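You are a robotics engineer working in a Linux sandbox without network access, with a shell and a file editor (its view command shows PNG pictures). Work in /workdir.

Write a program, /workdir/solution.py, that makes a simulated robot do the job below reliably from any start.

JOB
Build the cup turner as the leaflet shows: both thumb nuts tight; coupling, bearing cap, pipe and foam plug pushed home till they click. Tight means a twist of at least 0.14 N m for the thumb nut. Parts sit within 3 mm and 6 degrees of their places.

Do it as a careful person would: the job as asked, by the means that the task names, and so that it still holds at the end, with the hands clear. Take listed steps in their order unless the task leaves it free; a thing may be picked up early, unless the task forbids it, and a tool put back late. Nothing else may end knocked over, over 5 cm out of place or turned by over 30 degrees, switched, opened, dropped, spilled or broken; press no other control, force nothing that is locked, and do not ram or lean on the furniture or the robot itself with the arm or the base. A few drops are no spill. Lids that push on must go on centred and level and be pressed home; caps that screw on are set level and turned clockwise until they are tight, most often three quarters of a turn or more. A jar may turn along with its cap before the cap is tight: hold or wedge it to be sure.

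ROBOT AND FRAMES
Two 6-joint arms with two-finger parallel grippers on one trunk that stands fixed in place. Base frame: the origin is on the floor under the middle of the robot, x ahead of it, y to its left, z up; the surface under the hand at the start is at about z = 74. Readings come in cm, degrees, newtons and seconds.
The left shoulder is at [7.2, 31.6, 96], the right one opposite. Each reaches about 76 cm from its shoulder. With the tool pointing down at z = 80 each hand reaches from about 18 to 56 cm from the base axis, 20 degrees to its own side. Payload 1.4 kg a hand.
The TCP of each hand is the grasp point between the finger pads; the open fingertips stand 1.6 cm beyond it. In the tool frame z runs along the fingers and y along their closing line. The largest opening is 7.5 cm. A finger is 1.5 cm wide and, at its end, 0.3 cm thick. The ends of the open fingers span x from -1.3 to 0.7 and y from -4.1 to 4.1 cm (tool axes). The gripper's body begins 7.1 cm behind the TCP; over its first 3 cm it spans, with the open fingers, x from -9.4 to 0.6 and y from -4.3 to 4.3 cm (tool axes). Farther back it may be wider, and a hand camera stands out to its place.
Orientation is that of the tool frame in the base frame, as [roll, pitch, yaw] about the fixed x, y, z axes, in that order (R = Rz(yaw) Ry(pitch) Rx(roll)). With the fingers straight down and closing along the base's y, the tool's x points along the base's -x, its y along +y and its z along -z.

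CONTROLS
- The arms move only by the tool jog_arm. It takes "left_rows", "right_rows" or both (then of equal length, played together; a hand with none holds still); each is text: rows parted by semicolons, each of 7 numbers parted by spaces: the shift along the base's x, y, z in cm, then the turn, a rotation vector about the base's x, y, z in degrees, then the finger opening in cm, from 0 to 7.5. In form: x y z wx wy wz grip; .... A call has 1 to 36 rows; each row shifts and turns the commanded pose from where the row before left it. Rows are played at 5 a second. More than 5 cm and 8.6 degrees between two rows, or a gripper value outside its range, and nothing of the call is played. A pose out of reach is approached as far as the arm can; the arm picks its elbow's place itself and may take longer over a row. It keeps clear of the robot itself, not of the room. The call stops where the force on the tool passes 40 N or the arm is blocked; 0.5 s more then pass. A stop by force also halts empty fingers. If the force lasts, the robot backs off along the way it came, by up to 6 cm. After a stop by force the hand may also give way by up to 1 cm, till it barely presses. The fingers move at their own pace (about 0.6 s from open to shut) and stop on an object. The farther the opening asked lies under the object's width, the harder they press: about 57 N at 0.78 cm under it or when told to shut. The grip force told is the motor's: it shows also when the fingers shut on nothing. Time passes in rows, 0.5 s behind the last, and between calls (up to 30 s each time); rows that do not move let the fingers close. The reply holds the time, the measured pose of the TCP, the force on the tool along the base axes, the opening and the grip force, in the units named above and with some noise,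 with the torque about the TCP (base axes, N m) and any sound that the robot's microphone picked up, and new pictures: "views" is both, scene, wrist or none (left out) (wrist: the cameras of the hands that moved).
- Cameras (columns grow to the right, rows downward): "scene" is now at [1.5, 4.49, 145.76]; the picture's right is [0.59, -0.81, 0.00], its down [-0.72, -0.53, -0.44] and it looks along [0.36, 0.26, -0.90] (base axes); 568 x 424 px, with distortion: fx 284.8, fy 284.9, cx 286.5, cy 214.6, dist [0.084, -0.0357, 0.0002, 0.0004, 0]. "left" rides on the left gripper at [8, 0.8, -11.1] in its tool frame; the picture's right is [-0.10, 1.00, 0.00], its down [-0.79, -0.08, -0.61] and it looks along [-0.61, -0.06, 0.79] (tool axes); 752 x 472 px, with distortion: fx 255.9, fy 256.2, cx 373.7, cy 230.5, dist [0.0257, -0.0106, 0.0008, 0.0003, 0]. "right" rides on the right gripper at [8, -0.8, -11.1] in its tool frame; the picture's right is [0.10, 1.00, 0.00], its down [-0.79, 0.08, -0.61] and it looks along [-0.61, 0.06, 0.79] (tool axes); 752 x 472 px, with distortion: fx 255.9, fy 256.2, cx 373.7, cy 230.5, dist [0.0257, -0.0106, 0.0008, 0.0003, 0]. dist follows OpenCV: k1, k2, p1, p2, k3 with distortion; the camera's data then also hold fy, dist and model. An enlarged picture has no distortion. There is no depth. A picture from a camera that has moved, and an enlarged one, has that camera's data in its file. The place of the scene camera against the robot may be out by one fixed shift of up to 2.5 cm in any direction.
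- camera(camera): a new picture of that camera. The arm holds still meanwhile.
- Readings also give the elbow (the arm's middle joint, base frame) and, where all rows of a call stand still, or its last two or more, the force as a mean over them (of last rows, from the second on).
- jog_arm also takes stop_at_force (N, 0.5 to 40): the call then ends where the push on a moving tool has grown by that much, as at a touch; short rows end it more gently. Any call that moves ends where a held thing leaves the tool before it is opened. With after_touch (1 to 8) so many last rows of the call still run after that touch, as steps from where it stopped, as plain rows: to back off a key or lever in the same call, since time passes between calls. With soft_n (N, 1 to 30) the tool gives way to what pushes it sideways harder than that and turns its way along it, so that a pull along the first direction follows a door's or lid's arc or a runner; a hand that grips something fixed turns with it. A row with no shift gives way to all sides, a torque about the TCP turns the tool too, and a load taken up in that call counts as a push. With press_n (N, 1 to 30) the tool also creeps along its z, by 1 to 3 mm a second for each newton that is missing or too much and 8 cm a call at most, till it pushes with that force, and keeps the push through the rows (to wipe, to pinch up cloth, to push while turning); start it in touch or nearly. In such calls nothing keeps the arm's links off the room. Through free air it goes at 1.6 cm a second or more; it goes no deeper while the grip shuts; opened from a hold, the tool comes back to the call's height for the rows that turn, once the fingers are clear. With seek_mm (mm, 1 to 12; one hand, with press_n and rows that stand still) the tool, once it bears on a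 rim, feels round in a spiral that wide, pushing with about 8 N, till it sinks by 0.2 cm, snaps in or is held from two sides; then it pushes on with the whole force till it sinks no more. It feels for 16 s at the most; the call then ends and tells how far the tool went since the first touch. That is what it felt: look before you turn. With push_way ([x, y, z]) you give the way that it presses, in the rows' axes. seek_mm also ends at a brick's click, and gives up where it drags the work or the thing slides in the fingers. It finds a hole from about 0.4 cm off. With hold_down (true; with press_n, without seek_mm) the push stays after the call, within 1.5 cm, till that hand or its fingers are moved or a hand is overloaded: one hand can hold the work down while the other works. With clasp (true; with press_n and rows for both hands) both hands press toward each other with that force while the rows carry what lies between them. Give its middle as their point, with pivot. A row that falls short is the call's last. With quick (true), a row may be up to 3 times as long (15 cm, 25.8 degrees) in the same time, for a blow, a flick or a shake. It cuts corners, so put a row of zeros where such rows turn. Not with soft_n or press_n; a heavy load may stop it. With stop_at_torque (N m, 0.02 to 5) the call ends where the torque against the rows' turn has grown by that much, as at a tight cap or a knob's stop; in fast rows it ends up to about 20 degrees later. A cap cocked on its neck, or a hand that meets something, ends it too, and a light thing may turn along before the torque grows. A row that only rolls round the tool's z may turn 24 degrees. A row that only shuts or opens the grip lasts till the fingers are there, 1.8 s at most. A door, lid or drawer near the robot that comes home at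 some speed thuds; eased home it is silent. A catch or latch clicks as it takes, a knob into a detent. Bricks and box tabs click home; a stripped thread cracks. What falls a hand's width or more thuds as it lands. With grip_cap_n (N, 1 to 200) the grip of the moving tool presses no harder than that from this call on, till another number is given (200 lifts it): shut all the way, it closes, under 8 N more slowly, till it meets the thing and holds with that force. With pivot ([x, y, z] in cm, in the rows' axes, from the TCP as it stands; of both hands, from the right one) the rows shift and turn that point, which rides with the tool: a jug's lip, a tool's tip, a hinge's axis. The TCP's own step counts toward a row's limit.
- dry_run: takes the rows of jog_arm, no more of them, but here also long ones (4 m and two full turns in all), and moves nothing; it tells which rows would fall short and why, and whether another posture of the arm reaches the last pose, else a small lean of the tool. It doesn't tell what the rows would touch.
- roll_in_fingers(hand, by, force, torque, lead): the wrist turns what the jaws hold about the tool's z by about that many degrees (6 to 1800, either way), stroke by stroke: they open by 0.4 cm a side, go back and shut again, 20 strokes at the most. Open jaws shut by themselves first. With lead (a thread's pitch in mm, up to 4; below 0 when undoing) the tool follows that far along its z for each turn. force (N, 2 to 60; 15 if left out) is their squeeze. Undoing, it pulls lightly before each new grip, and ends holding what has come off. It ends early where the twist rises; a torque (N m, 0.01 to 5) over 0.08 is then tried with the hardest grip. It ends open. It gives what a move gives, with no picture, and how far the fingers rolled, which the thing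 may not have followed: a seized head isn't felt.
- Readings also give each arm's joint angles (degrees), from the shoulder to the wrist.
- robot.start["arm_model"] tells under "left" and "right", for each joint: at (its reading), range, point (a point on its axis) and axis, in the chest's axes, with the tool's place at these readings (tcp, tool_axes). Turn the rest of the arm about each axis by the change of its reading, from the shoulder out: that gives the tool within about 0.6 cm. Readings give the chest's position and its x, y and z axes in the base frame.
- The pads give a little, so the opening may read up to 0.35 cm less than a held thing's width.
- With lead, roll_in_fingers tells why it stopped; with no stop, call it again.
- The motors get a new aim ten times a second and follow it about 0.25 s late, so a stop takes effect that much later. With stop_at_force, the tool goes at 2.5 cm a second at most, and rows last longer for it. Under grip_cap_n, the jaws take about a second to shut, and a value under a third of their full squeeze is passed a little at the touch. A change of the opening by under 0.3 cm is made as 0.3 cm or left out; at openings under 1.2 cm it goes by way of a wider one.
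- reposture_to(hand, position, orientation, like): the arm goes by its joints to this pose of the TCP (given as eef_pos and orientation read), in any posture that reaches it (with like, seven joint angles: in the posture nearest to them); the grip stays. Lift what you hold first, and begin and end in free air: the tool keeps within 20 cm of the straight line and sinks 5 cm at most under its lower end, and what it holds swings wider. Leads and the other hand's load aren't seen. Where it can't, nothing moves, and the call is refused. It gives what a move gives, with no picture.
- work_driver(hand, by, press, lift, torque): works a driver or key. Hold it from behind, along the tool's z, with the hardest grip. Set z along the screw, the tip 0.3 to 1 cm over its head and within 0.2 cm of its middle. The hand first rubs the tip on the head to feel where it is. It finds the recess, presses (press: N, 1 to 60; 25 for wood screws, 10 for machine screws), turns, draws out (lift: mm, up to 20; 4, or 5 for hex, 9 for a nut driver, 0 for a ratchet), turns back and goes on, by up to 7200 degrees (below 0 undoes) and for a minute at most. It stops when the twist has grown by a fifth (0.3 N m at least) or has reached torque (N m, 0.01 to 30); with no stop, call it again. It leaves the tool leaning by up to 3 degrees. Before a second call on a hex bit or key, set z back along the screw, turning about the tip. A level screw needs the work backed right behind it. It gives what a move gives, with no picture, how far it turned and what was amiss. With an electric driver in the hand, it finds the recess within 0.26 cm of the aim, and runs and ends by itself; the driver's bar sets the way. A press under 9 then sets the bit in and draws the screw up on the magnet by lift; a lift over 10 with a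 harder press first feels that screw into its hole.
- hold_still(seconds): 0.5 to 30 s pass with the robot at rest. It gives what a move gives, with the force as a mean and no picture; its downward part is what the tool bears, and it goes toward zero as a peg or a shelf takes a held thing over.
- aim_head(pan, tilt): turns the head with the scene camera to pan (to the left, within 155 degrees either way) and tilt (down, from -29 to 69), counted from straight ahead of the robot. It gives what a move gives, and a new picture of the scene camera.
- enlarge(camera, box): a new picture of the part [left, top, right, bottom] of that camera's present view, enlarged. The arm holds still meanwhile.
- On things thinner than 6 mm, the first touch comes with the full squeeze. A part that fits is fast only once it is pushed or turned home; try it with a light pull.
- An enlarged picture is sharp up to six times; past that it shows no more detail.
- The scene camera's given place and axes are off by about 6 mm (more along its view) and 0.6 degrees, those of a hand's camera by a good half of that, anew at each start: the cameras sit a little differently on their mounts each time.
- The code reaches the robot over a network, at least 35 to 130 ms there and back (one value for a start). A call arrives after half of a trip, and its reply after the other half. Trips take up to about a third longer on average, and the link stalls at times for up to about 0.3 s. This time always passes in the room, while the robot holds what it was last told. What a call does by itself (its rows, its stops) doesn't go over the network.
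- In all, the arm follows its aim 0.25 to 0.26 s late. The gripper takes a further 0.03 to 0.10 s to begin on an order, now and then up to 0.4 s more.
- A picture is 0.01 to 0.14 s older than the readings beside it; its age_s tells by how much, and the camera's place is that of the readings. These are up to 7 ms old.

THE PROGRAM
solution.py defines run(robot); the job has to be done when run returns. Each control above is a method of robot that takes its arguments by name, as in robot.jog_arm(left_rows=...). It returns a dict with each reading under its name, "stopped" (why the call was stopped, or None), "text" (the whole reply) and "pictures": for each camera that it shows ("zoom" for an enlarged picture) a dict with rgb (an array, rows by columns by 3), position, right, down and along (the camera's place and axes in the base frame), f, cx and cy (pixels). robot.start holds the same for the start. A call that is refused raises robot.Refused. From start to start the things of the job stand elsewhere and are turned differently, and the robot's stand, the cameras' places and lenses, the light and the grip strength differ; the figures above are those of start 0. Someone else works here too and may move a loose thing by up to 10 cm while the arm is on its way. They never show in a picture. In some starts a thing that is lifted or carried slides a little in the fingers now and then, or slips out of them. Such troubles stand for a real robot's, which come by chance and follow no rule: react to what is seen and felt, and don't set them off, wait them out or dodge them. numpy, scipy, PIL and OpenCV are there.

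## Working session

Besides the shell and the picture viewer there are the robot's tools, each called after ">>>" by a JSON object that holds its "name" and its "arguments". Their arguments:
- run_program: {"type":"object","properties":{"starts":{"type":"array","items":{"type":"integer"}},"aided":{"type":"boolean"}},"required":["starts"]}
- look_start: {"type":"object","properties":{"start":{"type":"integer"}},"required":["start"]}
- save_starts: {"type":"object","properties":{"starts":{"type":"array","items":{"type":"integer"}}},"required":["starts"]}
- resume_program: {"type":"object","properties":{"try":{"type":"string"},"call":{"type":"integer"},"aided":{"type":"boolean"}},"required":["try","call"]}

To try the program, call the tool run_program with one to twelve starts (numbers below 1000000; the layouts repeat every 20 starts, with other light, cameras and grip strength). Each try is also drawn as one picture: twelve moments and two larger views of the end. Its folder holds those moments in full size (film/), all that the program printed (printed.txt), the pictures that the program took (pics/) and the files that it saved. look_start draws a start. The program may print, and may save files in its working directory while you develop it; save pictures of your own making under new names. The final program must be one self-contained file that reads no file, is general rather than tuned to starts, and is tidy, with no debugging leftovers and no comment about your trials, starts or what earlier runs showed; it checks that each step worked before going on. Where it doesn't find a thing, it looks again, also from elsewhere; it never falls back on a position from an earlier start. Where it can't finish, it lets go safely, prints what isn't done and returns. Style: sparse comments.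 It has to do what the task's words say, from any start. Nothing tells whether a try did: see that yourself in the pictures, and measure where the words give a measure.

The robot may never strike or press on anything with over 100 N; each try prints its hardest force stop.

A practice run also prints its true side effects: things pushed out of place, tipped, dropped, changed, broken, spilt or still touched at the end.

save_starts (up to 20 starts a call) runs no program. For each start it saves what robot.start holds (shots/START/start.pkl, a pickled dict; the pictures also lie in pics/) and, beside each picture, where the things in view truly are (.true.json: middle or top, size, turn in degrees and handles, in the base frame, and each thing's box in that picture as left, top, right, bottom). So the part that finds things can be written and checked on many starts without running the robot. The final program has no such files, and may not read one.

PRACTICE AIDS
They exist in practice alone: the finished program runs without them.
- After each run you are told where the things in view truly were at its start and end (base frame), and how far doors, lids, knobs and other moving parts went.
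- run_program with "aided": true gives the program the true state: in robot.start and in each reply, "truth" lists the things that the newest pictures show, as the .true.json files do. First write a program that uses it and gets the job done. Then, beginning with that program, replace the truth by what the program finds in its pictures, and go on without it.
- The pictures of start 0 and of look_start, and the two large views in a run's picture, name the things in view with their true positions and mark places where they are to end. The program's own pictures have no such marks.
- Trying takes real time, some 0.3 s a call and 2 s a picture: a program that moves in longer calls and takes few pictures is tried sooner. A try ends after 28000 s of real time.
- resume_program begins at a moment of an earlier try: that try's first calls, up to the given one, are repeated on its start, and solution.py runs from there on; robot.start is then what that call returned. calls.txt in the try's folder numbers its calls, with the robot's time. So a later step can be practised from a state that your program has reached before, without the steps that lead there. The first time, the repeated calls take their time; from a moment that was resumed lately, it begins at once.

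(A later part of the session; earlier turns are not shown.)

>>> {"name": "run_program", "arguments": {"starts": [0,1,2,3,4,5,6,7,8,9], "aided": true}}

```text
start 0: the program ran to its end; ended at 30 s after 23 calls; force stops 0; side effects: none; picture: runs/035_start0/film.png
truly, at the start (base frame, cm): turner base middle [32.5, 30.0, 75.0], turned -90.0 degrees; motor upright middle [37.2, 70.3, 81.0], turned -89.0 degrees; pipe upright middle [37.4, 63.3, 80.0], turned -89.0 degrees; drip tray middle [19.7, 11.2, 76.7], turned 67.0 degrees; geared motor middle [37.6, 55.2, 79.0], turned 97.0 degrees; clamp bar middle [45.1, 72.1, 76.4], turned -4.0 degrees; bearing bush middle [31.6, -8.9, 77.6], turned -95.0 degrees; thumb nut middle [31.1, 59.6, 76.4], turned 131.0 degrees; thumb nut middle [29.8, 47.2, 74.6], turned 6.0 degrees; shaft coupling middle [31.8, -1.8, 77.1], turned 89.0 degrees; bearing cap middle [19.9, 66.8, 76.4], turned 180.0 degrees; banded pipe middle [39.8, -0.5, 76.8], turned -95.0 degrees; green foam plug middle [31.9, 6.4, 78.6], turned -91.0 degrees; motor parts board middle [31.4, 62.2, 75.4], turned -89.0 degrees; pipe parts board middle [30.3, -0.3, 75.0], turned -91.0 degrees; purple t-shirt middle [35.1, -39.0, 76.8], its own corners (two of the hem, then the upper outer ends) [[33.3, -45.3, 74.2], [42.0, -42.4, 74.2], [44.7, -39.4, 74.1], [26.9, -43.4, 74.1]], the middle of its top edge [37.2, -29.0, 74.2], 20% lying open
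truly, at the end (base frame, cm): turner base middle [32.5, 30.0, 75.0], turned -90.0 degrees; motor upright middle [37.2, 70.3, 81.0], turned -89.0 degrees; pipe upright middle [37.4, 63.3, 80.0], turned -89.0 degrees; drip tray middle [19.7, 11.2, 76.7], turned 67.0 degrees; geared motor middle [37.6, 55.2, 79.0], turned 97.0 degrees; clamp bar middle [45.1, 72.1, 76.4], turned -4.0 degrees; bearing bush middle [31.6, -8.9, 77.6], turned -95.0 degrees; thumb nut middle [31.1, 59.6, 76.4], turned 131.0 degrees; thumb nut middle [29.8, 47.2, 74.6], turned 6.0 degrees; shaft coupling middle [31.8, -1.8, 77.1], turned 89.0 degrees; bearing cap middle [19.9, 66.8, 76.4], turned 180.0 degrees; banded pipe middle [39.8, -0.5, 76.8], turned -95.0 degrees; green foam plug middle [31.9, 6.4, 78.6], turned -91.0 degrees; motor parts board middle [31.4, 62.2, 75.4], turned -89.0 degrees; purple t-shirt middle [35.1, -39.0, 76.8], its own corners (two of the hem, then the upper outer ends) [[33.3, -45.3, 74.2], [42.0, -42.4, 74.2], [44.7, -39.4, 74.1], [26.9, -43.4, 74.1]], the middle of its top edge [37.2, -29.0, 74.2], 20% lying open
    routes.sort(key=lambda points: len(steps(points, 0.5)))
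                                       ~~~~~^^^^^^^^^^^^^
  File "solution.py", line 1151, in steps
    legs.append(np.linspace(a, b, int(n) + 2)[1:])
                                  ~~~^^^
ValueError: cannot convert float NaN to integer

done 28s real, cpu 3

start 1: the program ran to its end; ended at 56 s after 39 calls; force stops 0; side effects: none; picture: runs/035_start1/film.png
truly, at the start (base frame, cm): turner base middle [35.1, 9.2, 75.0], turned 97.0 degrees; motor upright middle [36.1, 50.1, 81.0], turned -95.0 degrees; pipe upright middle [35.5, 43.1, 80.0], turned -95.0 degrees; drip tray middle [24.1, -20.1, 76.7], turned 77.0 degrees; geared motor middle [34.8, 35.0, 79.0], turned 88.0 degrees; clamp bar middle [24.3, 54.6, 76.4], turned -114.0 degrees; bearing bush middle [35.0, -30.5, 77.6], turned -128.0 degrees; thumb nut middle [19.4, 37.3, 76.4], turned -43.0 degrees; thumb nut middle [34.9, 27.5, 74.6], turned 82.0 degrees; shaft coupling middle [34.3, -23.5, 77.1], turned 96.0 degrees; bearing cap middle [20.8, 45.5, 76.4], turned 82.0 degrees; banded pipe middle [42.2, -21.2, 76.8], turned -128.0 degrees; green foam plug middle [33.6, -15.3, 78.6], turned -85.0 degrees; motor parts board middle [29.4, 42.6, 75.4], turned -95.0 degrees; pipe parts board middle [32.7, -22.1, 75.0], turned -85.0 degrees; purple t-shirt middle [35.1, -59.0, 76.8], its own corners (two of the hem, then the upper outer ends) [[33.3, -65.3, 74.2], [42.0, -62.4, 74.2], [44.7, -59.4, 74.1], [26.9, -63.4, 74.1]], the middle of its top edge [37.2, -49.0, 74.2], 20% lying open
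truly, at the end (base frame, cm): turner base middle [35.1, 9.2, 75.0], turned 97.0 degrees; motor upright middle [36.1, 50.1, 81.0], turned -95.0 degrees; pipe upright middle [35.5, 43.1, 80.0], turned -95.0 degrees; drip tray middle [24.1, -20.1, 76.7], turned 77.0 degrees; geared motor middle [34.8, 35.0, 79.0], turned 88.0 degrees; clamp bar middle [24.3, 54.6, 76.4], turned -114.0 degrees; bearing bush middle [35.0, -30.5, 77.6], turned -128.0 degrees; thumb nut middle [19.4, 37.3, 76.4], turned -43.0 degrees; thumb nut middle [34.9, 27.5, 74.6], turned 82.0 degrees; shaft coupling middle [34.3, -23.5, 77.1], turned 96.0 degrees; bearing cap middle [20.8, 45.5, 76.4], turned 82.0 degrees; banded pipe middle [42.2, -21.2, 76.8], turned -128.0 degrees; green foam plug middle [33.6, -15.3, 78.6], turned -85.0 degrees; motor parts board middle [29.4, 42.6, 75.4], turned -95.0 degrees; purple t-shirt middle [35.1, -59.0, 76.8], its own corners (two of the hem, then the upper outer ends) [[33.3, -65.3, 74.2], [42.0, -62.4, 74.2], [44.7, -59.4, 74.1], [26.9, -63.4, 74.1]], the middle of its top edge [37.2, -49.0, 74.2], 20% lying open
done 43s real, cpu 4

start 2: the program ran to its end; ended at 57 s after 39 calls; force stops 0; side effects: none; picture: runs/035_start2/film.png
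truly, at the start (base frame, cm): turner base middle [50.9, 10.7, 75.0], turned -85.0 degrees; motor upright middle [53.5, 49.1, 81.0], turned -102.0 degrees; pipe upright middle [52.0, 42.2, 80.0], turned -102.0 degrees; drip tray middle [35.8, -23.2, 76.7], turned 95.0 degrees; geared motor middle [50.3, 34.3, 79.0], turned 83.0 degrees; clamp bar middle [36.4, 50.3, 76.4], turned 9.0 degrees; bearing bush middle [46.3, -28.2, 77.6], turned 134.0 degrees; thumb nut middle [45.2, 40.5, 76.4], turned -12.0 degrees; thumb nut middle [37.3, 31.2, 75.0], turned -158.0 degrees; shaft coupling middle [45.8, -21.2, 77.1], turned 94.0 degrees; bearing cap middle [40.8, 38.0, 76.4], turned -12.0 degrees; banded pipe middle [53.7, -19.1, 76.8], turned 134.0 degrees; green foam plug middle [45.2, -13.0, 78.6], turned -86.0 degrees; pipe parts board middle [44.2, -19.8, 75.0], turned -86.0 degrees; motor parts board middle [45.9, 42.5, 75.4], turned -102.0 degrees
truly, at the end (base frame, cm): turner base middle [50.9, 10.7, 75.0], turned -85.0 degrees; motor upright middle [53.5, 49.1, 81.0], turned -102.0 degrees; pipe upright middle [52.0, 42.2, 80.0], turned -102.0 degrees; drip tray middle [35.8, -23.2, 76.7], turned 95.0 degrees; geared motor middle [50.3, 34.3, 79.0], turned 83.0 degrees; clamp bar middle [36.4, 50.3, 76.4], turned 9.0 degrees; bearing bush middle [46.3, -28.2, 77.6], turned 134.0 degrees; thumb nut middle [45.2, 40.5, 76.4], turned -12.0 degrees; thumb nut middle [37.3, 31.2, 75.0], turned -158.0 degrees; shaft coupling middle [45.8, -21.2, 77.1], turned 94.0 degrees; bearing cap middle [40.8, 38.0, 76.4], turned -12.0 degrees; banded pipe middle [53.7, -19.1, 76.8], turned 134.0 degrees; green foam plug middle [45.2, -13.0, 78.6], turned -86.0 degrees
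done 44s real, cpu 4

start 3: the program ran to its end; ended at 31 s after 23 calls; force stops 0; side effects: none; picture: runs/035_start3/film.png
truly, at the start (base frame, cm): turner base middle [26.4, 19.2, 75.0], turned -88.0 degrees; motor upright middle [34.4, 60.4, 81.0], turned -92.0 degrees; pipe upright middle [34.1, 53.4, 80.0], turned -92.0 degrees; drip tray middle [25.4, -14.6, 76.7], turned 35.0 degrees; geared motor middle [33.9, 45.3, 79.0], turned 92.0 degrees; clamp bar middle [18.5, 62.2, 76.4], turned -124.0 degrees; bearing bush middle [34.8, -20.1, 77.6], turned 141.0 degrees; thumb nut middle [25.7, 50.4, 76.4], turned -107.0 degrees; thumb nut middle [30.0, 37.3, 74.6], turned 172.0 degrees; shaft coupling middle [34.5, -13.1, 77.1], turned 92.0 degrees; bearing cap middle [17.3, 51.3, 76.4], turned -174.0 degrees; banded pipe middle [42.5, -11.3, 76.8], turned 141.0 degrees; green foam plug middle [34.2, -4.9, 78.6], turned -88.0 degrees; pipe parts board middle [33.0, -11.7, 75.0], turned -88.0 degrees; motor parts board middle [28.1, 52.6, 75.4], turned -92.0 degrees; purple t-shirt middle [35.1, -49.0, 76.8], its own corners (two of the hem, then the upper outer ends) [[33.3, -55.3, 74.2], [42.0, -52.4, 74.2], [44.7, -49.4, 74.1], [26.9, -53.4, 74.1]], the middle of its top edge [37.2, -39.0, 74.2], 20% lying open
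truly, at the end (base frame, cm): turner base middle [26.4, 19.2, 75.0], turned -88.0 degrees; motor upright middle [34.4, 60.4, 81.0], turned -92.0 degrees; pipe upright middle [34.1, 53.4, 80.0], turned -92.0 degrees; drip tray middle [25.4, -14.6, 76.7], turned 35.0 degrees; geared motor middle [33.9, 45.3, 79.0], turned 92.0 degrees; clamp bar middle [18.5, 62.2, 76.4], turned -124.0 degrees; bearing bush middle [34.8, -20.1, 77.6], turned 141.0 degrees; thumb nut middle [25.7, 50.4, 76.4], turned -107.0 degrees; thumb nut middle [30.0, 37.3, 74.6], turned 172.0 degrees; shaft coupling middle [34.5, -13.1, 77.1], turned 92.0 degrees; bearing cap middle [17.3, 51.3, 76.4], turned -174.0 degrees; banded pipe middle [42.5, -11.3, 76.8], turned 141.0 degrees; green foam plug middle [34.2, -4.9, 78.6], turned -88.0 degrees; motor parts board middle [28.1, 52.6, 75.4], turned -92.0 degrees; purple t-shirt middle [35.1, -49.0, 76.8], its own corners (two of the hem, then the upper outer ends) [[33.3, -55.3, 74.2], [42.0, -52.4, 74.2], [44.7, -49.4, 74.1], [26.9, -53.4, 74.1]], the middle of its top edge [37.2, -39.0, 74.2], 20% lying open
    routes.sort(key=lambda points: len(steps(points, 0.5)))
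                                       ~~~~~^^^^^^^^^^^^^
  File "solution.py", line 1151, in steps
    legs.append(np.linspace(a, b, int(n) + 2)[1:])
                                  ~~~^^^
ValueError: cannot convert float NaN to integer

done 28s real, cpu 3

start 4: the program ran to its end; ended at 31 s after 23 calls; force stops 0; side effects: none; picture: runs/035_start4/film.png
truly, at the start (base frame, cm): turner base middle [33.9, 25.3, 75.0], turned -173.0 degrees; motor upright middle [36.6, 69.9, 81.0], turned -90.0 degrees; pipe upright middle [36.6, 62.9, 80.0], turned -90.0 degrees; drip tray middle [21.5, -2.7, 76.7], turned -83.0 degrees; geared motor middle [36.7, 54.8, 79.0], turned 96.0 degrees; clamp bar middle [24.6, 65.0, 76.4], turned 119.0 degrees; bearing bush middle [32.5, -9.9, 77.6], turned -175.0 degrees; thumb nut middle [36.3, 59.6, 76.4], turned 82.0 degrees; thumb nut middle [23.4, 45.8, 74.6], turned -157.0 degrees; shaft coupling middle [31.6, -2.9, 77.1], turned 98.0 degrees; bearing cap middle [29.0, 53.8, 76.4], turned -19.0 degrees; banded pipe middle [39.4, -0.4, 76.8], turned -175.0 degrees; green foam plug middle [30.6, 5.2, 78.6], turned -83.0 degrees; pipe parts board middle [30.0, -1.6, 75.0], turned -83.0 degrees; motor parts board middle [30.7, 61.9, 75.4], turned -90.0 degrees; purple t-shirt middle [35.1, -39.0, 76.8], its own corners (two of the hem, then the upper outer ends) [[33.3, -45.3, 74.2], [42.0, -42.4, 74.2], [44.7, -39.4, 74.1], [26.9, -43.4, 74.1]], the middle of its top edge [37.2, -29.0, 74.2], 20% lying open
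truly, at the end (base frame, cm): turner base middle [33.9, 25.3, 75.0], turned -173.0 degrees; motor upright middle [36.6, 69.9, 81.0], turned -90.0 degrees; pipe upright middle [36.6, 62.9, 80.0], turned -90.0 degrees; drip tray middle [21.5, -2.7, 76.7], turned -83.0 degrees; geared motor middle [36.7, 54.8, 79.0], turned 96.0 degrees; clamp bar middle [24.6, 65.0, 76.4], turned 119.0 degrees; bearing bush middle [32.5, -9.9, 77.6], turned -175.0 degrees; thumb nut middle [36.3, 59.6, 76.4], turned 82.0 degrees; thumb nut middle [23.4, 45.8, 74.6], turned -157.0 degrees; shaft coupling middle [31.6, -2.9, 77.1], turned 98.0 degrees; bearing cap middle [29.0, 53.8, 76.4], turned -19.0 degrees; banded pipe middle [39.4, -0.4, 76.8], turned -175.0 degrees; green foam plug middle [30.6, 5.2, 78.6], turned -83.0 degrees; motor parts board middle [30.7, 61.9, 75.4], turned -90.0 degrees; purple t-shirt middle [35.1, -39.0, 76.8], its own corners (two of the hem, then the upper outer ends) [[33.3, -45.3, 74.2], [42.0, -42.4, 74.2], [44.7, -39.4, 74.1], [26.9, -43.4, 74.1]], the middle of its top edge [37.2, -29.0, 74.2], 20% lying open
    routes.sort(key=lambda points: len(steps(points, 0.5)))
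                                       ~~~~~^^^^^^^^^^^^^
  File "solution.py", line 1151, in steps
    legs.append(np.linspace(a, b, int(n) + 2)[1:])
                                  ~~~^^^
ValueError: cannot convert float NaN to integer

done 22s real, cpu 3

start 5: the program ran to its end; ended at 29 s after 23 calls; force stops 0; side effects: none; picture: runs/035_start5/film.png
truly, at the start (base frame, cm): turner base middle [32.5, 20.0, 75.0], turned -90.0 degrees; motor upright middle [39.1, 60.1, 81.0], turned -87.0 degrees; pipe upright middle [39.5, 53.1, 80.0], turned -87.0 degrees; drip tray middle [21.3, 0.6, 76.7], turned 70.0 degrees; geared motor middle [39.9, 45.0, 79.0], turned 96.0 degrees; clamp bar middle [26.1, 59.9, 76.4], turned -87.0 degrees; bearing bush middle [31.7, -18.2, 77.6], turned -102.0 degrees; thumb nut middle [21.1, 50.0, 76.4], turned 18.0 degrees; thumb nut middle [31.8, 37.0, 74.6], turned -29.0 degrees; shaft coupling middle [31.9, -11.2, 77.1], turned 88.0 degrees; bearing cap middle [28.9, 48.2, 76.4], turned 13.0 degrees; banded pipe middle [40.0, -9.9, 76.8], turned -102.0 degrees; green foam plug middle [32.2, -3.0, 78.6], turned -92.0 degrees; pipe parts board middle [30.5, -9.6, 75.0], turned -92.0 degrees; motor parts board middle [33.5, 51.8, 75.4], turned -87.0 degrees; purple t-shirt middle [35.1, -49.0, 76.8], its own corners (two of the hem, then the upper outer ends) [[33.3, -55.3, 74.2], [42.0, -52.4, 74.2], [44.7, -49.4, 74.1], [26.9, -53.4, 74.1]], the middle of its top edge [37.2, -39.0, 74.2], 20% lying open
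truly, at the end (base frame, cm): turner base middle [32.5, 20.0, 75.0], turned -90.0 degrees; motor upright middle [39.1, 60.1, 81.0], turned -87.0 degrees; pipe upright middle [39.5, 53.1, 80.0], turned -87.0 degrees; drip tray middle [21.3, 0.6, 76.7], turned 70.0 degrees; geared motor middle [39.9, 45.0, 79.0], turned 96.0 degrees; clamp bar middle [26.1, 59.9, 76.4], turned -87.0 degrees; bearing bush middle [31.7, -18.2, 77.6], turned -102.0 degrees; thumb nut middle [21.1, 50.0, 76.4], turned 18.0 degrees; thumb nut middle [31.8, 37.0, 74.6], turned -29.0 degrees; shaft coupling middle [31.9, -11.2, 77.1], turned 88.0 degrees; bearing cap middle [28.9, 48.2, 76.4], turned 13.0 degrees; banded pipe middle [40.0, -9.9, 76.8], turned -102.0 degrees; green foam plug middle [32.2, -3.0, 78.6], turned -92.0 degrees; motor parts board middle [33.5, 51.8, 75.4], turned -87.0 degrees; purple t-shirt middle [35.1, -49.0, 76.8], its own corners (two of the hem, then the upper outer ends) [[33.3, -55.3, 74.2], [42.0, -52.4, 74.2], [44.7, -49.4, 74.1], [26.9, -53.4, 74.1]], the middle of its top edge [37.2, -39.0, 74.2], 20% lying open
    routes.sort(key=lambda points: len(steps(points, 0.5)))
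                                       ~~~~~^^^^^^^^^^^^^
  File "solution.py", line 1151, in steps
    legs.append(np.linspace(a, b, int(n) + 2)[1:])
                                  ~~~^^^
ValueError: cannot convert float NaN to integer

done 23s real, cpu 3

start 6: the program ran to its end; ended at 31 s after 23 calls; force stops 0; side effects: none; picture: runs/035_start6/film.png
truly, at the start (base frame, cm): turner base middle [35.9, 25.1, 75.0], turned -96.0 degrees; motor upright middle [49.5, 64.0, 81.0], turned -104.0 degrees; pipe upright middle [47.8, 57.2, 80.0], turned -104.0 degrees; drip tray middle [35.0, 2.0, 76.7], turned 82.0 degrees; geared motor middle [45.9, 49.3, 79.0], turned 84.0 degrees; clamp bar middle [38.9, 68.6, 76.4], turned -157.0 degrees; bearing bush middle [44.1, -14.1, 77.6], turned -112.0 degrees; thumb nut middle [57.3, 63.6, 76.4], turned 56.0 degrees; thumb nut middle [27.6, 45.7, 74.6], turned -14.0 degrees; shaft coupling middle [43.8, -7.1, 77.1], turned 93.0 degrees; bearing cap middle [25.1, 60.5, 74.7], turned 145.0 degrees; banded pipe middle [51.8, -5.3, 76.8], turned -112.0 degrees; green foam plug middle [43.5, 1.1, 78.6], turned -88.0 degrees; pipe parts board middle [42.3, -5.7, 75.0], turned -88.0 degrees; motor parts board middle [41.8, 57.6, 75.4], turned -104.0 degrees; purple t-shirt middle [45.1, -44.0, 76.8], its own corners (two of the hem, then the upper outer ends) [[43.3, -50.3, 74.2], [52.0, -47.4, 74.2], [54.7, -44.4, 74.1], [36.9, -48.4, 74.1]], the middle of its top edge [47.2, -34.0, 74.2], 20% lying open
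truly, at the end (base frame, cm): turner base middle [35.9, 25.1, 75.0], turned -96.0 degrees; motor upright middle [49.5, 64.0, 81.0], turned -104.0 degrees; pipe upright middle [47.8, 57.2, 80.0], turned -104.0 degrees; drip tray middle [35.0, 2.0, 76.7], turned 82.0 degrees; geared motor middle [45.9, 49.3, 79.0], turned 84.0 degrees; clamp bar middle [38.9, 68.6, 76.4], turned -157.0 degrees; bearing bush middle [44.1, -14.1, 77.6], turned -112.0 degrees; thumb nut middle [27.6, 45.7, 74.6], turned -14.0 degrees; shaft coupling middle [43.8, -7.1, 77.1], turned 93.0 degrees; bearing cap middle [25.1, 60.5, 74.7], turned 145.0 degrees; banded pipe middle [51.8, -5.3, 76.8], turned -112.0 degrees; green foam plug middle [43.5, 1.1, 78.6], turned -88.0 degrees; motor parts board middle [41.8, 57.6, 75.4], turned -104.0 degrees
    routes.sort(key=lambda points: len(steps(points, 0.5)))
                                       ~~~~~^^^^^^^^^^^^^
  File "solution.py", line 1151, in steps
    legs.append(np.linspace(a, b, int(n) + 2)[1:])
                                  ~~~^^^
ValueError: cannot convert float NaN to integer

done 27s real, cpu 3

start 7: the program ran to its end; ended at 57 s after 39 calls; force stops 0; side effects: none; picture: runs/035_start7/film.png
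truly, at the start (base frame, cm): turner base middle [34.7, 21.7, 75.0], turned 125.0 degrees; motor upright middle [42.5, 59.0, 81.0], turned -90.0 degrees; pipe upright middle [42.5, 52.0, 80.0], turned -90.0 degrees; drip tray middle [30.8, -8.7, 76.7], turned -99.0 degrees; geared motor middle [42.5, 43.9, 79.0], turned 95.0 degrees; clamp bar middle [26.9, 60.1, 76.4], turned -96.0 degrees; bearing bush middle [39.4, -18.7, 77.6], turned 169.0 degrees; thumb nut middle [33.4, 50.0, 76.4], turned 55.0 degrees; thumb nut middle [40.8, 37.0, 74.6], turned 178.0 degrees; shaft coupling middle [40.5, -11.8, 77.1], turned 81.0 degrees; bearing cap middle [31.8, 55.0, 76.4], turned 16.0 degrees; banded pipe middle [48.6, -11.6, 76.8], turned 169.0 degrees; green foam plug middle [41.8, -3.7, 78.6], turned -99.0 degrees; motor parts board middle [36.5, 51.0, 75.4], turned -90.0 degrees; pipe parts board middle [39.2, -10.1, 75.0], turned -99.0 degrees; purple t-shirt middle [40.1, -49.0, 76.8], its own corners (two of the hem, then the upper outer ends) [[38.3, -55.3, 74.2], [47.0, -52.4, 74.2], [49.7, -49.4, 74.1], [31.9, -53.4, 74.1]], the middle of its top edge [42.2, -39.0, 74.2], 20% lying open
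truly, at the end (base frame, cm): turner base middle [34.7, 21.7, 75.0], turned 125.0 degrees; motor upright middle [42.5, 59.0, 81.0], turned -90.0 degrees; pipe upright middle [42.5, 52.0, 80.0], turned -90.0 degrees; drip tray middle [30.8, -8.7, 76.7], turned -99.0 degrees; geared motor middle [42.5, 43.9, 79.0], turned 95.0 degrees; clamp bar middle [26.9, 60.1, 76.4], turned -96.0 degrees; bearing bush middle [39.4, -18.7, 77.6], turned 169.0 degrees; thumb nut middle [33.4, 50.0, 76.4], turned 55.0 degrees; thumb nut middle [40.8, 37.0, 74.6], turned 178.0 degrees; shaft coupling middle [40.5, -11.8, 77.1], turned 81.0 degrees; bearing cap middle [31.8, 55.0, 76.4], turned 16.0 degrees; banded pipe middle [48.6, -11.6, 76.8], turned 169.0 degrees; green foam plug middle [41.8, -3.7, 78.6], turned -99.0 degrees; motor parts board middle [36.5, 51.0, 75.4], turned -90.0 degrees; purple t-shirt middle [40.1, -49.0, 76.8], its own corners (two of the hem, then the upper outer ends) [[38.3, -55.3, 74.2], [47.0, -52.4, 74.2], [49.7, -49.4, 74.1], [31.9, -53.4, 74.1]], the middle of its top edge [42.2, -39.0, 74.2], 20% lying open
done 40s real, cpu 4

start 8: the program ran to its end; ended at 56 s after 39 calls; force stops 0; side effects: none; picture: runs/035_start8/film.png
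truly, at the start (base frame, cm): turner base middle [36.4, 18.2, 75.0], turned -172.0 degrees; motor upright middle [45.6, 50.1, 81.0], turned -100.0 degrees; pipe upright middle [44.4, 43.2, 80.0], turned -100.0 degrees; drip tray middle [30.1, -17.2, 76.7], turned -120.0 degrees; geared motor middle [43.0, 35.2, 79.0], turned 85.0 degrees; clamp bar middle [25.9, 55.0, 76.4], turned -114.0 degrees; bearing bush middle [38.2, -23.4, 77.6], turned 127.0 degrees; thumb nut middle [56.3, 43.4, 74.6], turned 150.0 degrees; thumb nut middle [24.1, 32.0, 74.6], turned 56.0 degrees; shaft coupling middle [39.1, -16.5, 77.1], turned 83.0 degrees; bearing cap middle [29.9, 42.7, 76.4], turned -81.0 degrees; banded pipe middle [47.2, -16.0, 76.8], turned 127.0 degrees; green foam plug middle [40.2, -8.4, 78.6], turned -98.0 degrees; pipe parts board middle [37.8, -14.8, 75.0], turned -97.0 degrees; motor parts board middle [38.3, 43.2, 75.4], turned -100.0 degrees; purple t-shirt middle [40.1, -54.0, 76.8], its own corners (two of the hem, then the upper outer ends) [[38.3, -60.3, 74.2], [47.0, -57.4, 74.2], [49.7, -54.4, 74.1], [31.9, -58.4, 74.1]], the middle of its top edge [42.2, -44.0, 74.2], 20% lying open
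truly, at the end (base frame, cm): turner base middle [36.4, 18.2, 75.0], turned -172.0 degrees; motor upright middle [45.6, 50.1, 81.0], turned -100.0 degrees; pipe upright middle [44.4, 43.2, 80.0], turned -100.0 degrees; drip tray middle [30.1, -17.2, 76.7], turned -120.0 degrees; geared motor middle [43.0, 35.2, 79.0], turned 85.0 degrees; clamp bar middle [25.9, 55.0, 76.4], turned -114.0 degrees; bearing bush middle [38.2, -23.4, 77.6], turned 127.0 degrees; thumb nut middle [56.3, 43.4, 74.6], turned 150.0 degrees; thumb nut middle [24.1, 32.0, 74.6], turned 56.0 degrees; shaft coupling middle [39.1, -16.5, 77.1], turned 83.0 degrees; bearing cap middle [29.9, 42.7, 76.4], turned -81.0 degrees; banded pipe middle [47.2, -16.0, 76.8], turned 127.0 degrees; green foam plug middle [40.2, -8.4, 78.6], turned -98.0 degrees; motor parts board middle [38.3, 43.2, 75.4], turned -100.0 degrees; purple t-shirt middle [40.1, -54.0, 76.8], its own corners (two of the hem, then the upper outer ends) [[38.3, -60.3, 74.2], [47.0, -57.4, 74.2], [49.7, -54.4, 74.1], [31.9, -58.4, 74.1]], the middle of its top edge [42.2, -44.0, 74.2], 20% lying open
done 41s real, cpu 4

start 9: the program ran to its end; ended at 31 s after 23 calls; force stops 0; side effects: none; picture: runs/035_start9/film.png
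truly, at the start (base frame, cm): turner base middle [39.4, 25.4, 75.0], turned -79.0 degrees; motor upright middle [36.2, 64.4, 81.0], turned -88.0 degrees; pipe upright middle [36.5, 57.4, 80.0], turned -88.0 degrees; drip tray middle [25.9, -4.9, 76.7], turned -92.0 degrees; geared motor middle [36.8, 49.3, 79.0], turned 97.0 degrees; clamp bar middle [19.3, 64.8, 76.4], turned -170.0 degrees; bearing bush middle [35.7, -13.7, 77.6], turned 176.0 degrees; thumb nut middle [25.3, 65.3, 76.4], turned 6.0 degrees; thumb nut middle [34.3, 43.5, 75.1], turned 2.0 degrees; shaft coupling middle [35.9, -6.6, 77.1], turned 89.0 degrees; bearing cap middle [46.4, 57.7, 74.6], turned -143.0 degrees; banded pipe middle [43.9, -5.4, 76.8], turned 176.0 degrees; green foam plug middle [36.1, 1.6, 78.6], turned -92.0 degrees; pipe parts board middle [34.4, -5.1, 75.0], turned -92.0 degrees; motor parts board middle [30.5, 56.2, 75.4], turned -88.0 degrees; purple t-shirt middle [35.1, -44.0, 76.8], its own corners (two of the hem, then the upper outer ends) [[33.3, -50.3, 74.2], [42.0, -47.4, 74.2], [44.7, -44.4, 74.1], [26.9, -48.4, 74.1]], the middle of its top edge [37.2, -34.0, 74.2], 20% lying open
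truly, at the end (base frame, cm): turner base middle [39.4, 25.4, 75.0], turned -79.0 degrees; motor upright middle [36.2, 64.4, 81.0], turned -88.0 degrees; pipe upright middle [36.5, 57.4, 80.0], turned -88.0 degrees; drip tray middle [25.9, -4.9, 76.7], turned -92.0 degrees; geared motor middle [36.8, 49.3, 79.0], turned 97.0 degrees; clamp bar middle [19.3, 64.8, 76.4], turned -170.0 degrees; bearing bush middle [35.7, -13.7, 77.6], turned 176.0 degrees; thumb nut middle [25.3, 65.3, 76.4], turned 6.0 degrees; thumb nut middle [34.3, 43.5, 75.1], turned 2.0 degrees; shaft coupling middle [35.9, -6.6, 77.1], turned 89.0 degrees; bearing cap middle [46.4, 57.7, 74.6], turned -143.0 degrees; banded pipe middle [43.9, -5.4, 76.8], turned 176.0 degrees; green foam plug middle [36.1, 1.6, 78.6], turned -92.0 degrees; motor parts board middle [30.5, 56.2, 75.4], turned -88.0 degrees; purple t-shirt middle [35.1, -44.0, 76.8], its own corners (two of the hem, then the upper outer ends) [[33.3, -50.3, 74.2], [42.0, -47.4, 74.2], [44.7, -44.4, 74.1], [26.9, -48.4, 74.1]], the middle of its top edge [37.2, -34.0, 74.2], 20% lying open
    routes.sort(key=lambda points: len(steps(points, 0.5)))
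                                       ~~~~~^^^^^^^^^^^^^
  File "solution.py", line 1151, in steps
    legs.append(np.linspace(a, b, int(n) + 2)[1:])
                                  ~~~^^^
ValueError: cannot convert float NaN to integer

done 27s real, cpu 3
```

```bash
cd /workdir; ls; wc -l src/*.py dev/*.py; cat dev/t5.py; cat dev/hooks.py; cat dev/build.py
```

```text
dev
pics
runs
shots
solution.py
src
start0
   100 src/a_geom.py
   164 src/b_mesh.py
   145 src/c_parts.py
   318 src/d_vision.py
   190 src/e_arm.py
   144 src/f_scene.py
   125 src/h_move.py
    65 src/i_plan.py
   172 src/j_hand.py
    82 src/k_nut.py
    80 src/l_push.py
     8 dev/build.py
    41 dev/dims0.py
    14 dev/draw.py
    23 dev/dry.py
    26 dev/e1.py
    25 dev/e2.py
    30 dev/e3.py
    37 dev/e4.py
    21 dev/fr.py
     9 dev/fr2.py
    15 dev/fr3.py
   128 dev/hooks.py
     5 dev/lib.py
    15 dev/mont.py
     8 dev/off.py
    81 dev/old_geom.py
   111 dev/old_mesh.py
   259 dev/old_vision.py
     9 dev/plot.py
    21 dev/replay.py
    36 dev/t1.py
    24 dev/t2.py
    21 dev/t3.py
    36 dev/t4.py
    26 dev/t5.py
    94 dev/vb.py
    81 dev/x_common.py
  2789 total
def main(robot):
    s = begin(robot, Mover); L, R = s.arms
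    tr = {t['name']: t for t in robot.start['truth']}
    my, py = tr['motor parts board']['centre'][1], tr['pipe parts board']['centre'][1]
    _room = s.room
    s.room = lambda arm=None, without=(), extra=(): _room(arm, without, [block((10, 100), (-100, 100), (70, 89)), block((50, 100), (-100, 100), (70, 101)), block((-50, 100), (my + 28, 200), (0, 200))])
    data = []
    def shot(cam, pts=None):
        r0 = len(DEV['log'])
        pic = s.picture(cam, pts, 0) if cam != 'aim' else s.aim_head(pts)
        r = s.call('hold_still', seconds=0.5)
        data.append(dict(cam='scene' if cam == 'aim' else cam, rgb=cv2.imencode('.png', pic.rgb)[1], f=pic.f, centre=pic.centre, dist=pic.dist, reply={k: v for k, v in r.items() if k != 'pictures'}, head=s.head.parent.local))
    s.park(L); s.park(R)
    shot('aim', np.array([36, (my + py) / 2, 75]))
    for x in (27, 50):
        for y in (my + 2, (my + py) / 2, py - 2):
            shot('scene', np.array([x, y, 76]) + CUBE * (14, 17, 1))
    for arm, y, xs in ((L, my, (24, 40)), (R, py, (27,))):
        for x in xs:
            s.travel(arm, tool((x, y, 102), 0, 0))
            shot(arm.side)
            for dy in (-10, 10):
                shot(arm.side, np.array([x + 3, y + dy, 76]) + CUBE * (12, 12, 1))
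        s.park(arm)
    pickle.dump(data, open('survey.pkl', 'wb'))
    pickle.dump({k: v for k, v in robot.start.items()}, open('start.pkl', 'wb'))
# ---- development hooks
import pickle, time, os, traceback
from PIL import Image
np.set_printoptions(precision=2, suppress=True, linewidth=170)
DEV = dict(n=0, calls=0, t=0.0, save=True, log=[], t0=time.time(), views=[], shots=0)

def fmt(v):
    if isinstance(v, (float, np.floating)): return f'{v:.2f}'
    if isinstance(v, (tuple, list)): return '(' + ' '.join(map(fmt, v)) + ')'
    return str(v)
def say(*a):
    line = f"[{DEV['calls']} {DEV['t']:.0f}s] " + ' '.join(map(fmt, a))
    if DEV.get('offline'): return print(line)
    with open('log.txt', 'a') as f: f.write(line + '\n')

def overlay(pic, tracks):
    im = pic.rgb.copy()
    for t in tracks:
        w = t.match(1.1)[1] if hasattr(t, 'offsets') else np.ones(len(t.pixels))
        for p, n, a in zip(t.pixels, t.normal, w):
            d = np.array([-n[1], n[0]])
            cv2.line(im, tuple(((p - d) * 16).astype(int).tolist()), tuple(((p + d) * 16).astype(int).tolist()),
                     (0, 255, 0) if a > 0.35 else (255, 0, 255), 1, cv2.LINE_AA, 4)
    return im

SHORT = {'motor upright': 'MU', 'pipe upright': 'PU', 'motor board': 'MB', 'pipe board': 'PB', 'drip tray': 'tray', 'clamp bar': 'bar', 'first nut': 'n1', 'second nut': 'n2', 'bearing cap': 'cap', 'foam plug': 'foam', 'coupling': 'coup', 'left': 'L', 'right': 'R'}
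def nm(n):
    k = getattr(n, 'name', getattr(n, 'side', '?'))
    return SHORT.get(k, k)

_register = Scene.register
def register(self, pic, *a, **k):
    t = time.time()
    before = {n: inv(pic.node.T) @ n.T for n in self.known()}
    scores = _register(self, pic, *a, **k)
    DEV['n'] += 1
    cam = [k for k, v in self.cameras.items() if v is pic.node][0]
    txt = ' '.join(f"{nm(n)}:{s[0]:.2f}/{s[1]}" + (f"({norm((inv(pic.node.T) @ n.T - before[n])[:3, 3]):.2f})" if n in before else '') for n, s in scores.items())
    say(f"  pic{DEV['n']} {cam} x{pic.f[0] / self.lenses[cam].f[0]:.1f} {time.time() - t:.1f}s", txt)
    DEV['views'].append(dict(n=DEV['n'], shot=getattr(pic, 'shot', None), cam=cam, T=pic.node.T, things={t.name: t.T for t in self.known()}, offsets={t.name: t.item.offset for t in self.known()}, q=[a.true(a.q) for a in self.arms], opening=[a.opening for a in self.arms], scores={nm(n): v for n, v in scores.items()}))
    if DEV['save']:
        others = self.items()
        tr = [t for t in (Track(pic, i, others) for i in others if i.node in scores and i.mesh is not getattr(i.node, 'body', 0)) if t.count]
        for t in tr: t.scan(3)
        Image.fromarray(overlay(pic, tr)).save(f"v{DEV['n']:03d}.jpg", quality=88)
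    return scores
Scene.register = register

_pinit = Picture.__init__
def pinit(self, *a):
    _pinit(self, *a); self.shot = DEV['shots']
Picture.__init__ = pinit

_call = Scene.call
def call(self, name, **k):
    r = _call(self, name, **k)
    DEV['calls'] += 1
    DEV['shots'] += name in ('camera', 'enlarge', 'aim_head')
    DEV['t'] = r.get('t', DEV['t'])
    DEV['last'] = r if 't' in r else DEV.get('last')
    DEV['log'].append((name, k, {a: b for a, b in r.items() if a not in ('pictures', 'truth')}))
    extra = [l for l in r.get('text', '').split('\n') if l and not l.startswith(('left_', 'right_', 't:', 'chest', 'head pan', 'truth', 'left joints', 'right joints'))]
    if name not in ('camera', 'enlarge', 'aim_head') and ([l for l in extra if not l.startswith('stops so far')]): say('   ', name, ' | '.join(l for l in extra if not l.startswith('stops so far'))[:400])
    return r
Scene.call = call

def from_truth(s):
    tr = {}
    for t in s.robot.start['truth']: tr.setdefault(t['name'], []).append(t)
    def put(name, T, sg=(0.2, 0.2, 0.03, 0.2, 0.2, 1.5)): s.put(s.things[name], s.table, T, np.array(sg))
    def at(n, z=None, k=0):
        t = tr[n][k]
        return pose((*t['centre'][:2], t['centre'][2] if z is None else z), rot(t['yaw'] * Z))
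    put('base', at('turner base', 74))
    M, P = at('motor parts board', 74), at('pipe parts board', 74)
    put('motor board', M); put('pipe board', P)
    for n, B, p in (('motor upright', M, (-8, 6, 1.8)), ('pipe upright', M, (-1, 6, 1.8)), ('motor', M, (6.33, 6, 5.0)),
                    ('coupling', P, (1.5, 1.5, 3.15)), ('bush', P, (8.5, 1.5, 3.6)), ('foam plug', P, (-6.7, 1.5, 4.7)), ('pipe', P, (0, 9.5, 2.87))):
        put(n, B @ pose(p), (0.25, 0.25, 0.04, 1, 1, 1.5))
    for n, m, k in (('drip tray', 'drip tray', 0), ('clamp bar', 'clamp bar', 0), ('first nut', 'thumb nut', 0), ('second nut', 'thumb nut', 1)):
        if m in tr and len(tr[m]) > k: put(n, at(m, k=k), (0.2, 0.2, 0.05, 0.5, 0.5, 1.5))

def tool(p, yaw=0, lean=0, side=0):
    return pose(p, rot(yaw * Z) @ rot(side * X) @ rot((180 - lean) * Y))

def key(s, n):
    if n is None: return None
    if isinstance(n, Thing): return n.name
    for k, v in (('left', s.left), ('right', s.right), ('table', s.table), ('head', s.head), ('trunk', s.head.parent.parent), ('lcam', s.left.camera), ('rcam', s.right.camera)):
        if v is n: return k
def unkey(s, k):
    return s.things.get(k) or {None: None, 'left': s.left, 'right': s.right, 'table': s.table, 'head': s.head, 'trunk': s.head.parent.parent, 'lcam': s.left.camera, 'rcam': s.right.camera}[k]
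def simple(o): return {k: v for k, v in vars(o).items() if isinstance(v, (bool, int, float, str, np.ndarray, np.floating)) or v is None}
def checkpoint(s, label):
    D = dict(start=DEV['start'], P=s.belief.P, mount=s.head.parent.local, calls=DEV['calls'], n=DEV['n'], scene=simple(s),
             nodes=[(key(s, n), key(s, n.parent) if isinstance(n, Thing) else None, simple(n)) for n in s.belief.nodes],
             held=[key(s, a.held) for a in s.arms], offsets={k: t.item.offset for k, t in s.things.items()})
    pickle.dump(D, open(f'ck_{DEV["calls"]}.pkl', 'wb')); say('CHECKPOINT', label)
def begin(robot, cls):
    if 'RESUME' not in globals():
        DEV['start'] = robot.start
        return cls(robot)
    D = pickle.load(open(f'/workdir/runs/{RESUME[0]}/ck_{RESUME[1]}.pkl', 'rb'))
    class R: start = D['start']
    s = cls(R); s.robot = robot; DEV.update(start=D['start'], calls=D['calls'], n=D['n'])
    s.belief.P, s.head.parent.local, s.belief.nodes = D['P'], D['mount'], []
    vars(s).update(D['scene'])
    for k, p, v in D['nodes']:
        n = unkey(s, k); vars(n).update(v); s.belief.nodes.append(n)
        if p: n.parent = unkey(s, p)
    for k, o in D.get('offsets', {}).items(): s.things[k].item = Item(s.things[k].shape.mesh, s.things[k], o)
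    for a, k in zip(s.arms, D['held']):
        a.held = unkey(s, k); q = a.q; a.read(robot.start); say('resumed', a.q - q)
    return s

def run(robot):
    try:
        main(robot)
    except Exception:
        say(traceback.format_exc()[-1200:]); print(traceback.format_exc()[-300:])
    finally:
        pickle.dump(DEV['log'], open('log.pkl', 'wb')); pickle.dump((DEV['views'], DEV['shots']), open('views.pkl', 'wb'))
        print('done', f"{time.time() - DEV['t0']:.0f}s real, cpu {time.process_time():.0f}")

def truth(s, *names, cam='scene'):
    if cam: s.picture(cam)
    r = s.call('hold_still', seconds=0.5)
    return [(x['name'].split()[-1], x['centre'], x.get('yaw'), x.get('tilt')) for x in r.get('truth', []) if any(n in x['name'] for n in names)]
import sys,glob
src=''.join(open(f).read() for f in sorted(glob.glob('/workdir/src/*.py')))
for f in sys.argv[1:]:
    if '=' in f: src+='\n'+f+'\n'
    else: src+='\n\n'+open('/workdir/dev/'+f+'.py').read()
compile(src,'solution.py','exec')
open('/workdir/solution.py','w').write(src)
print(len(src.splitlines()),'lines')
```

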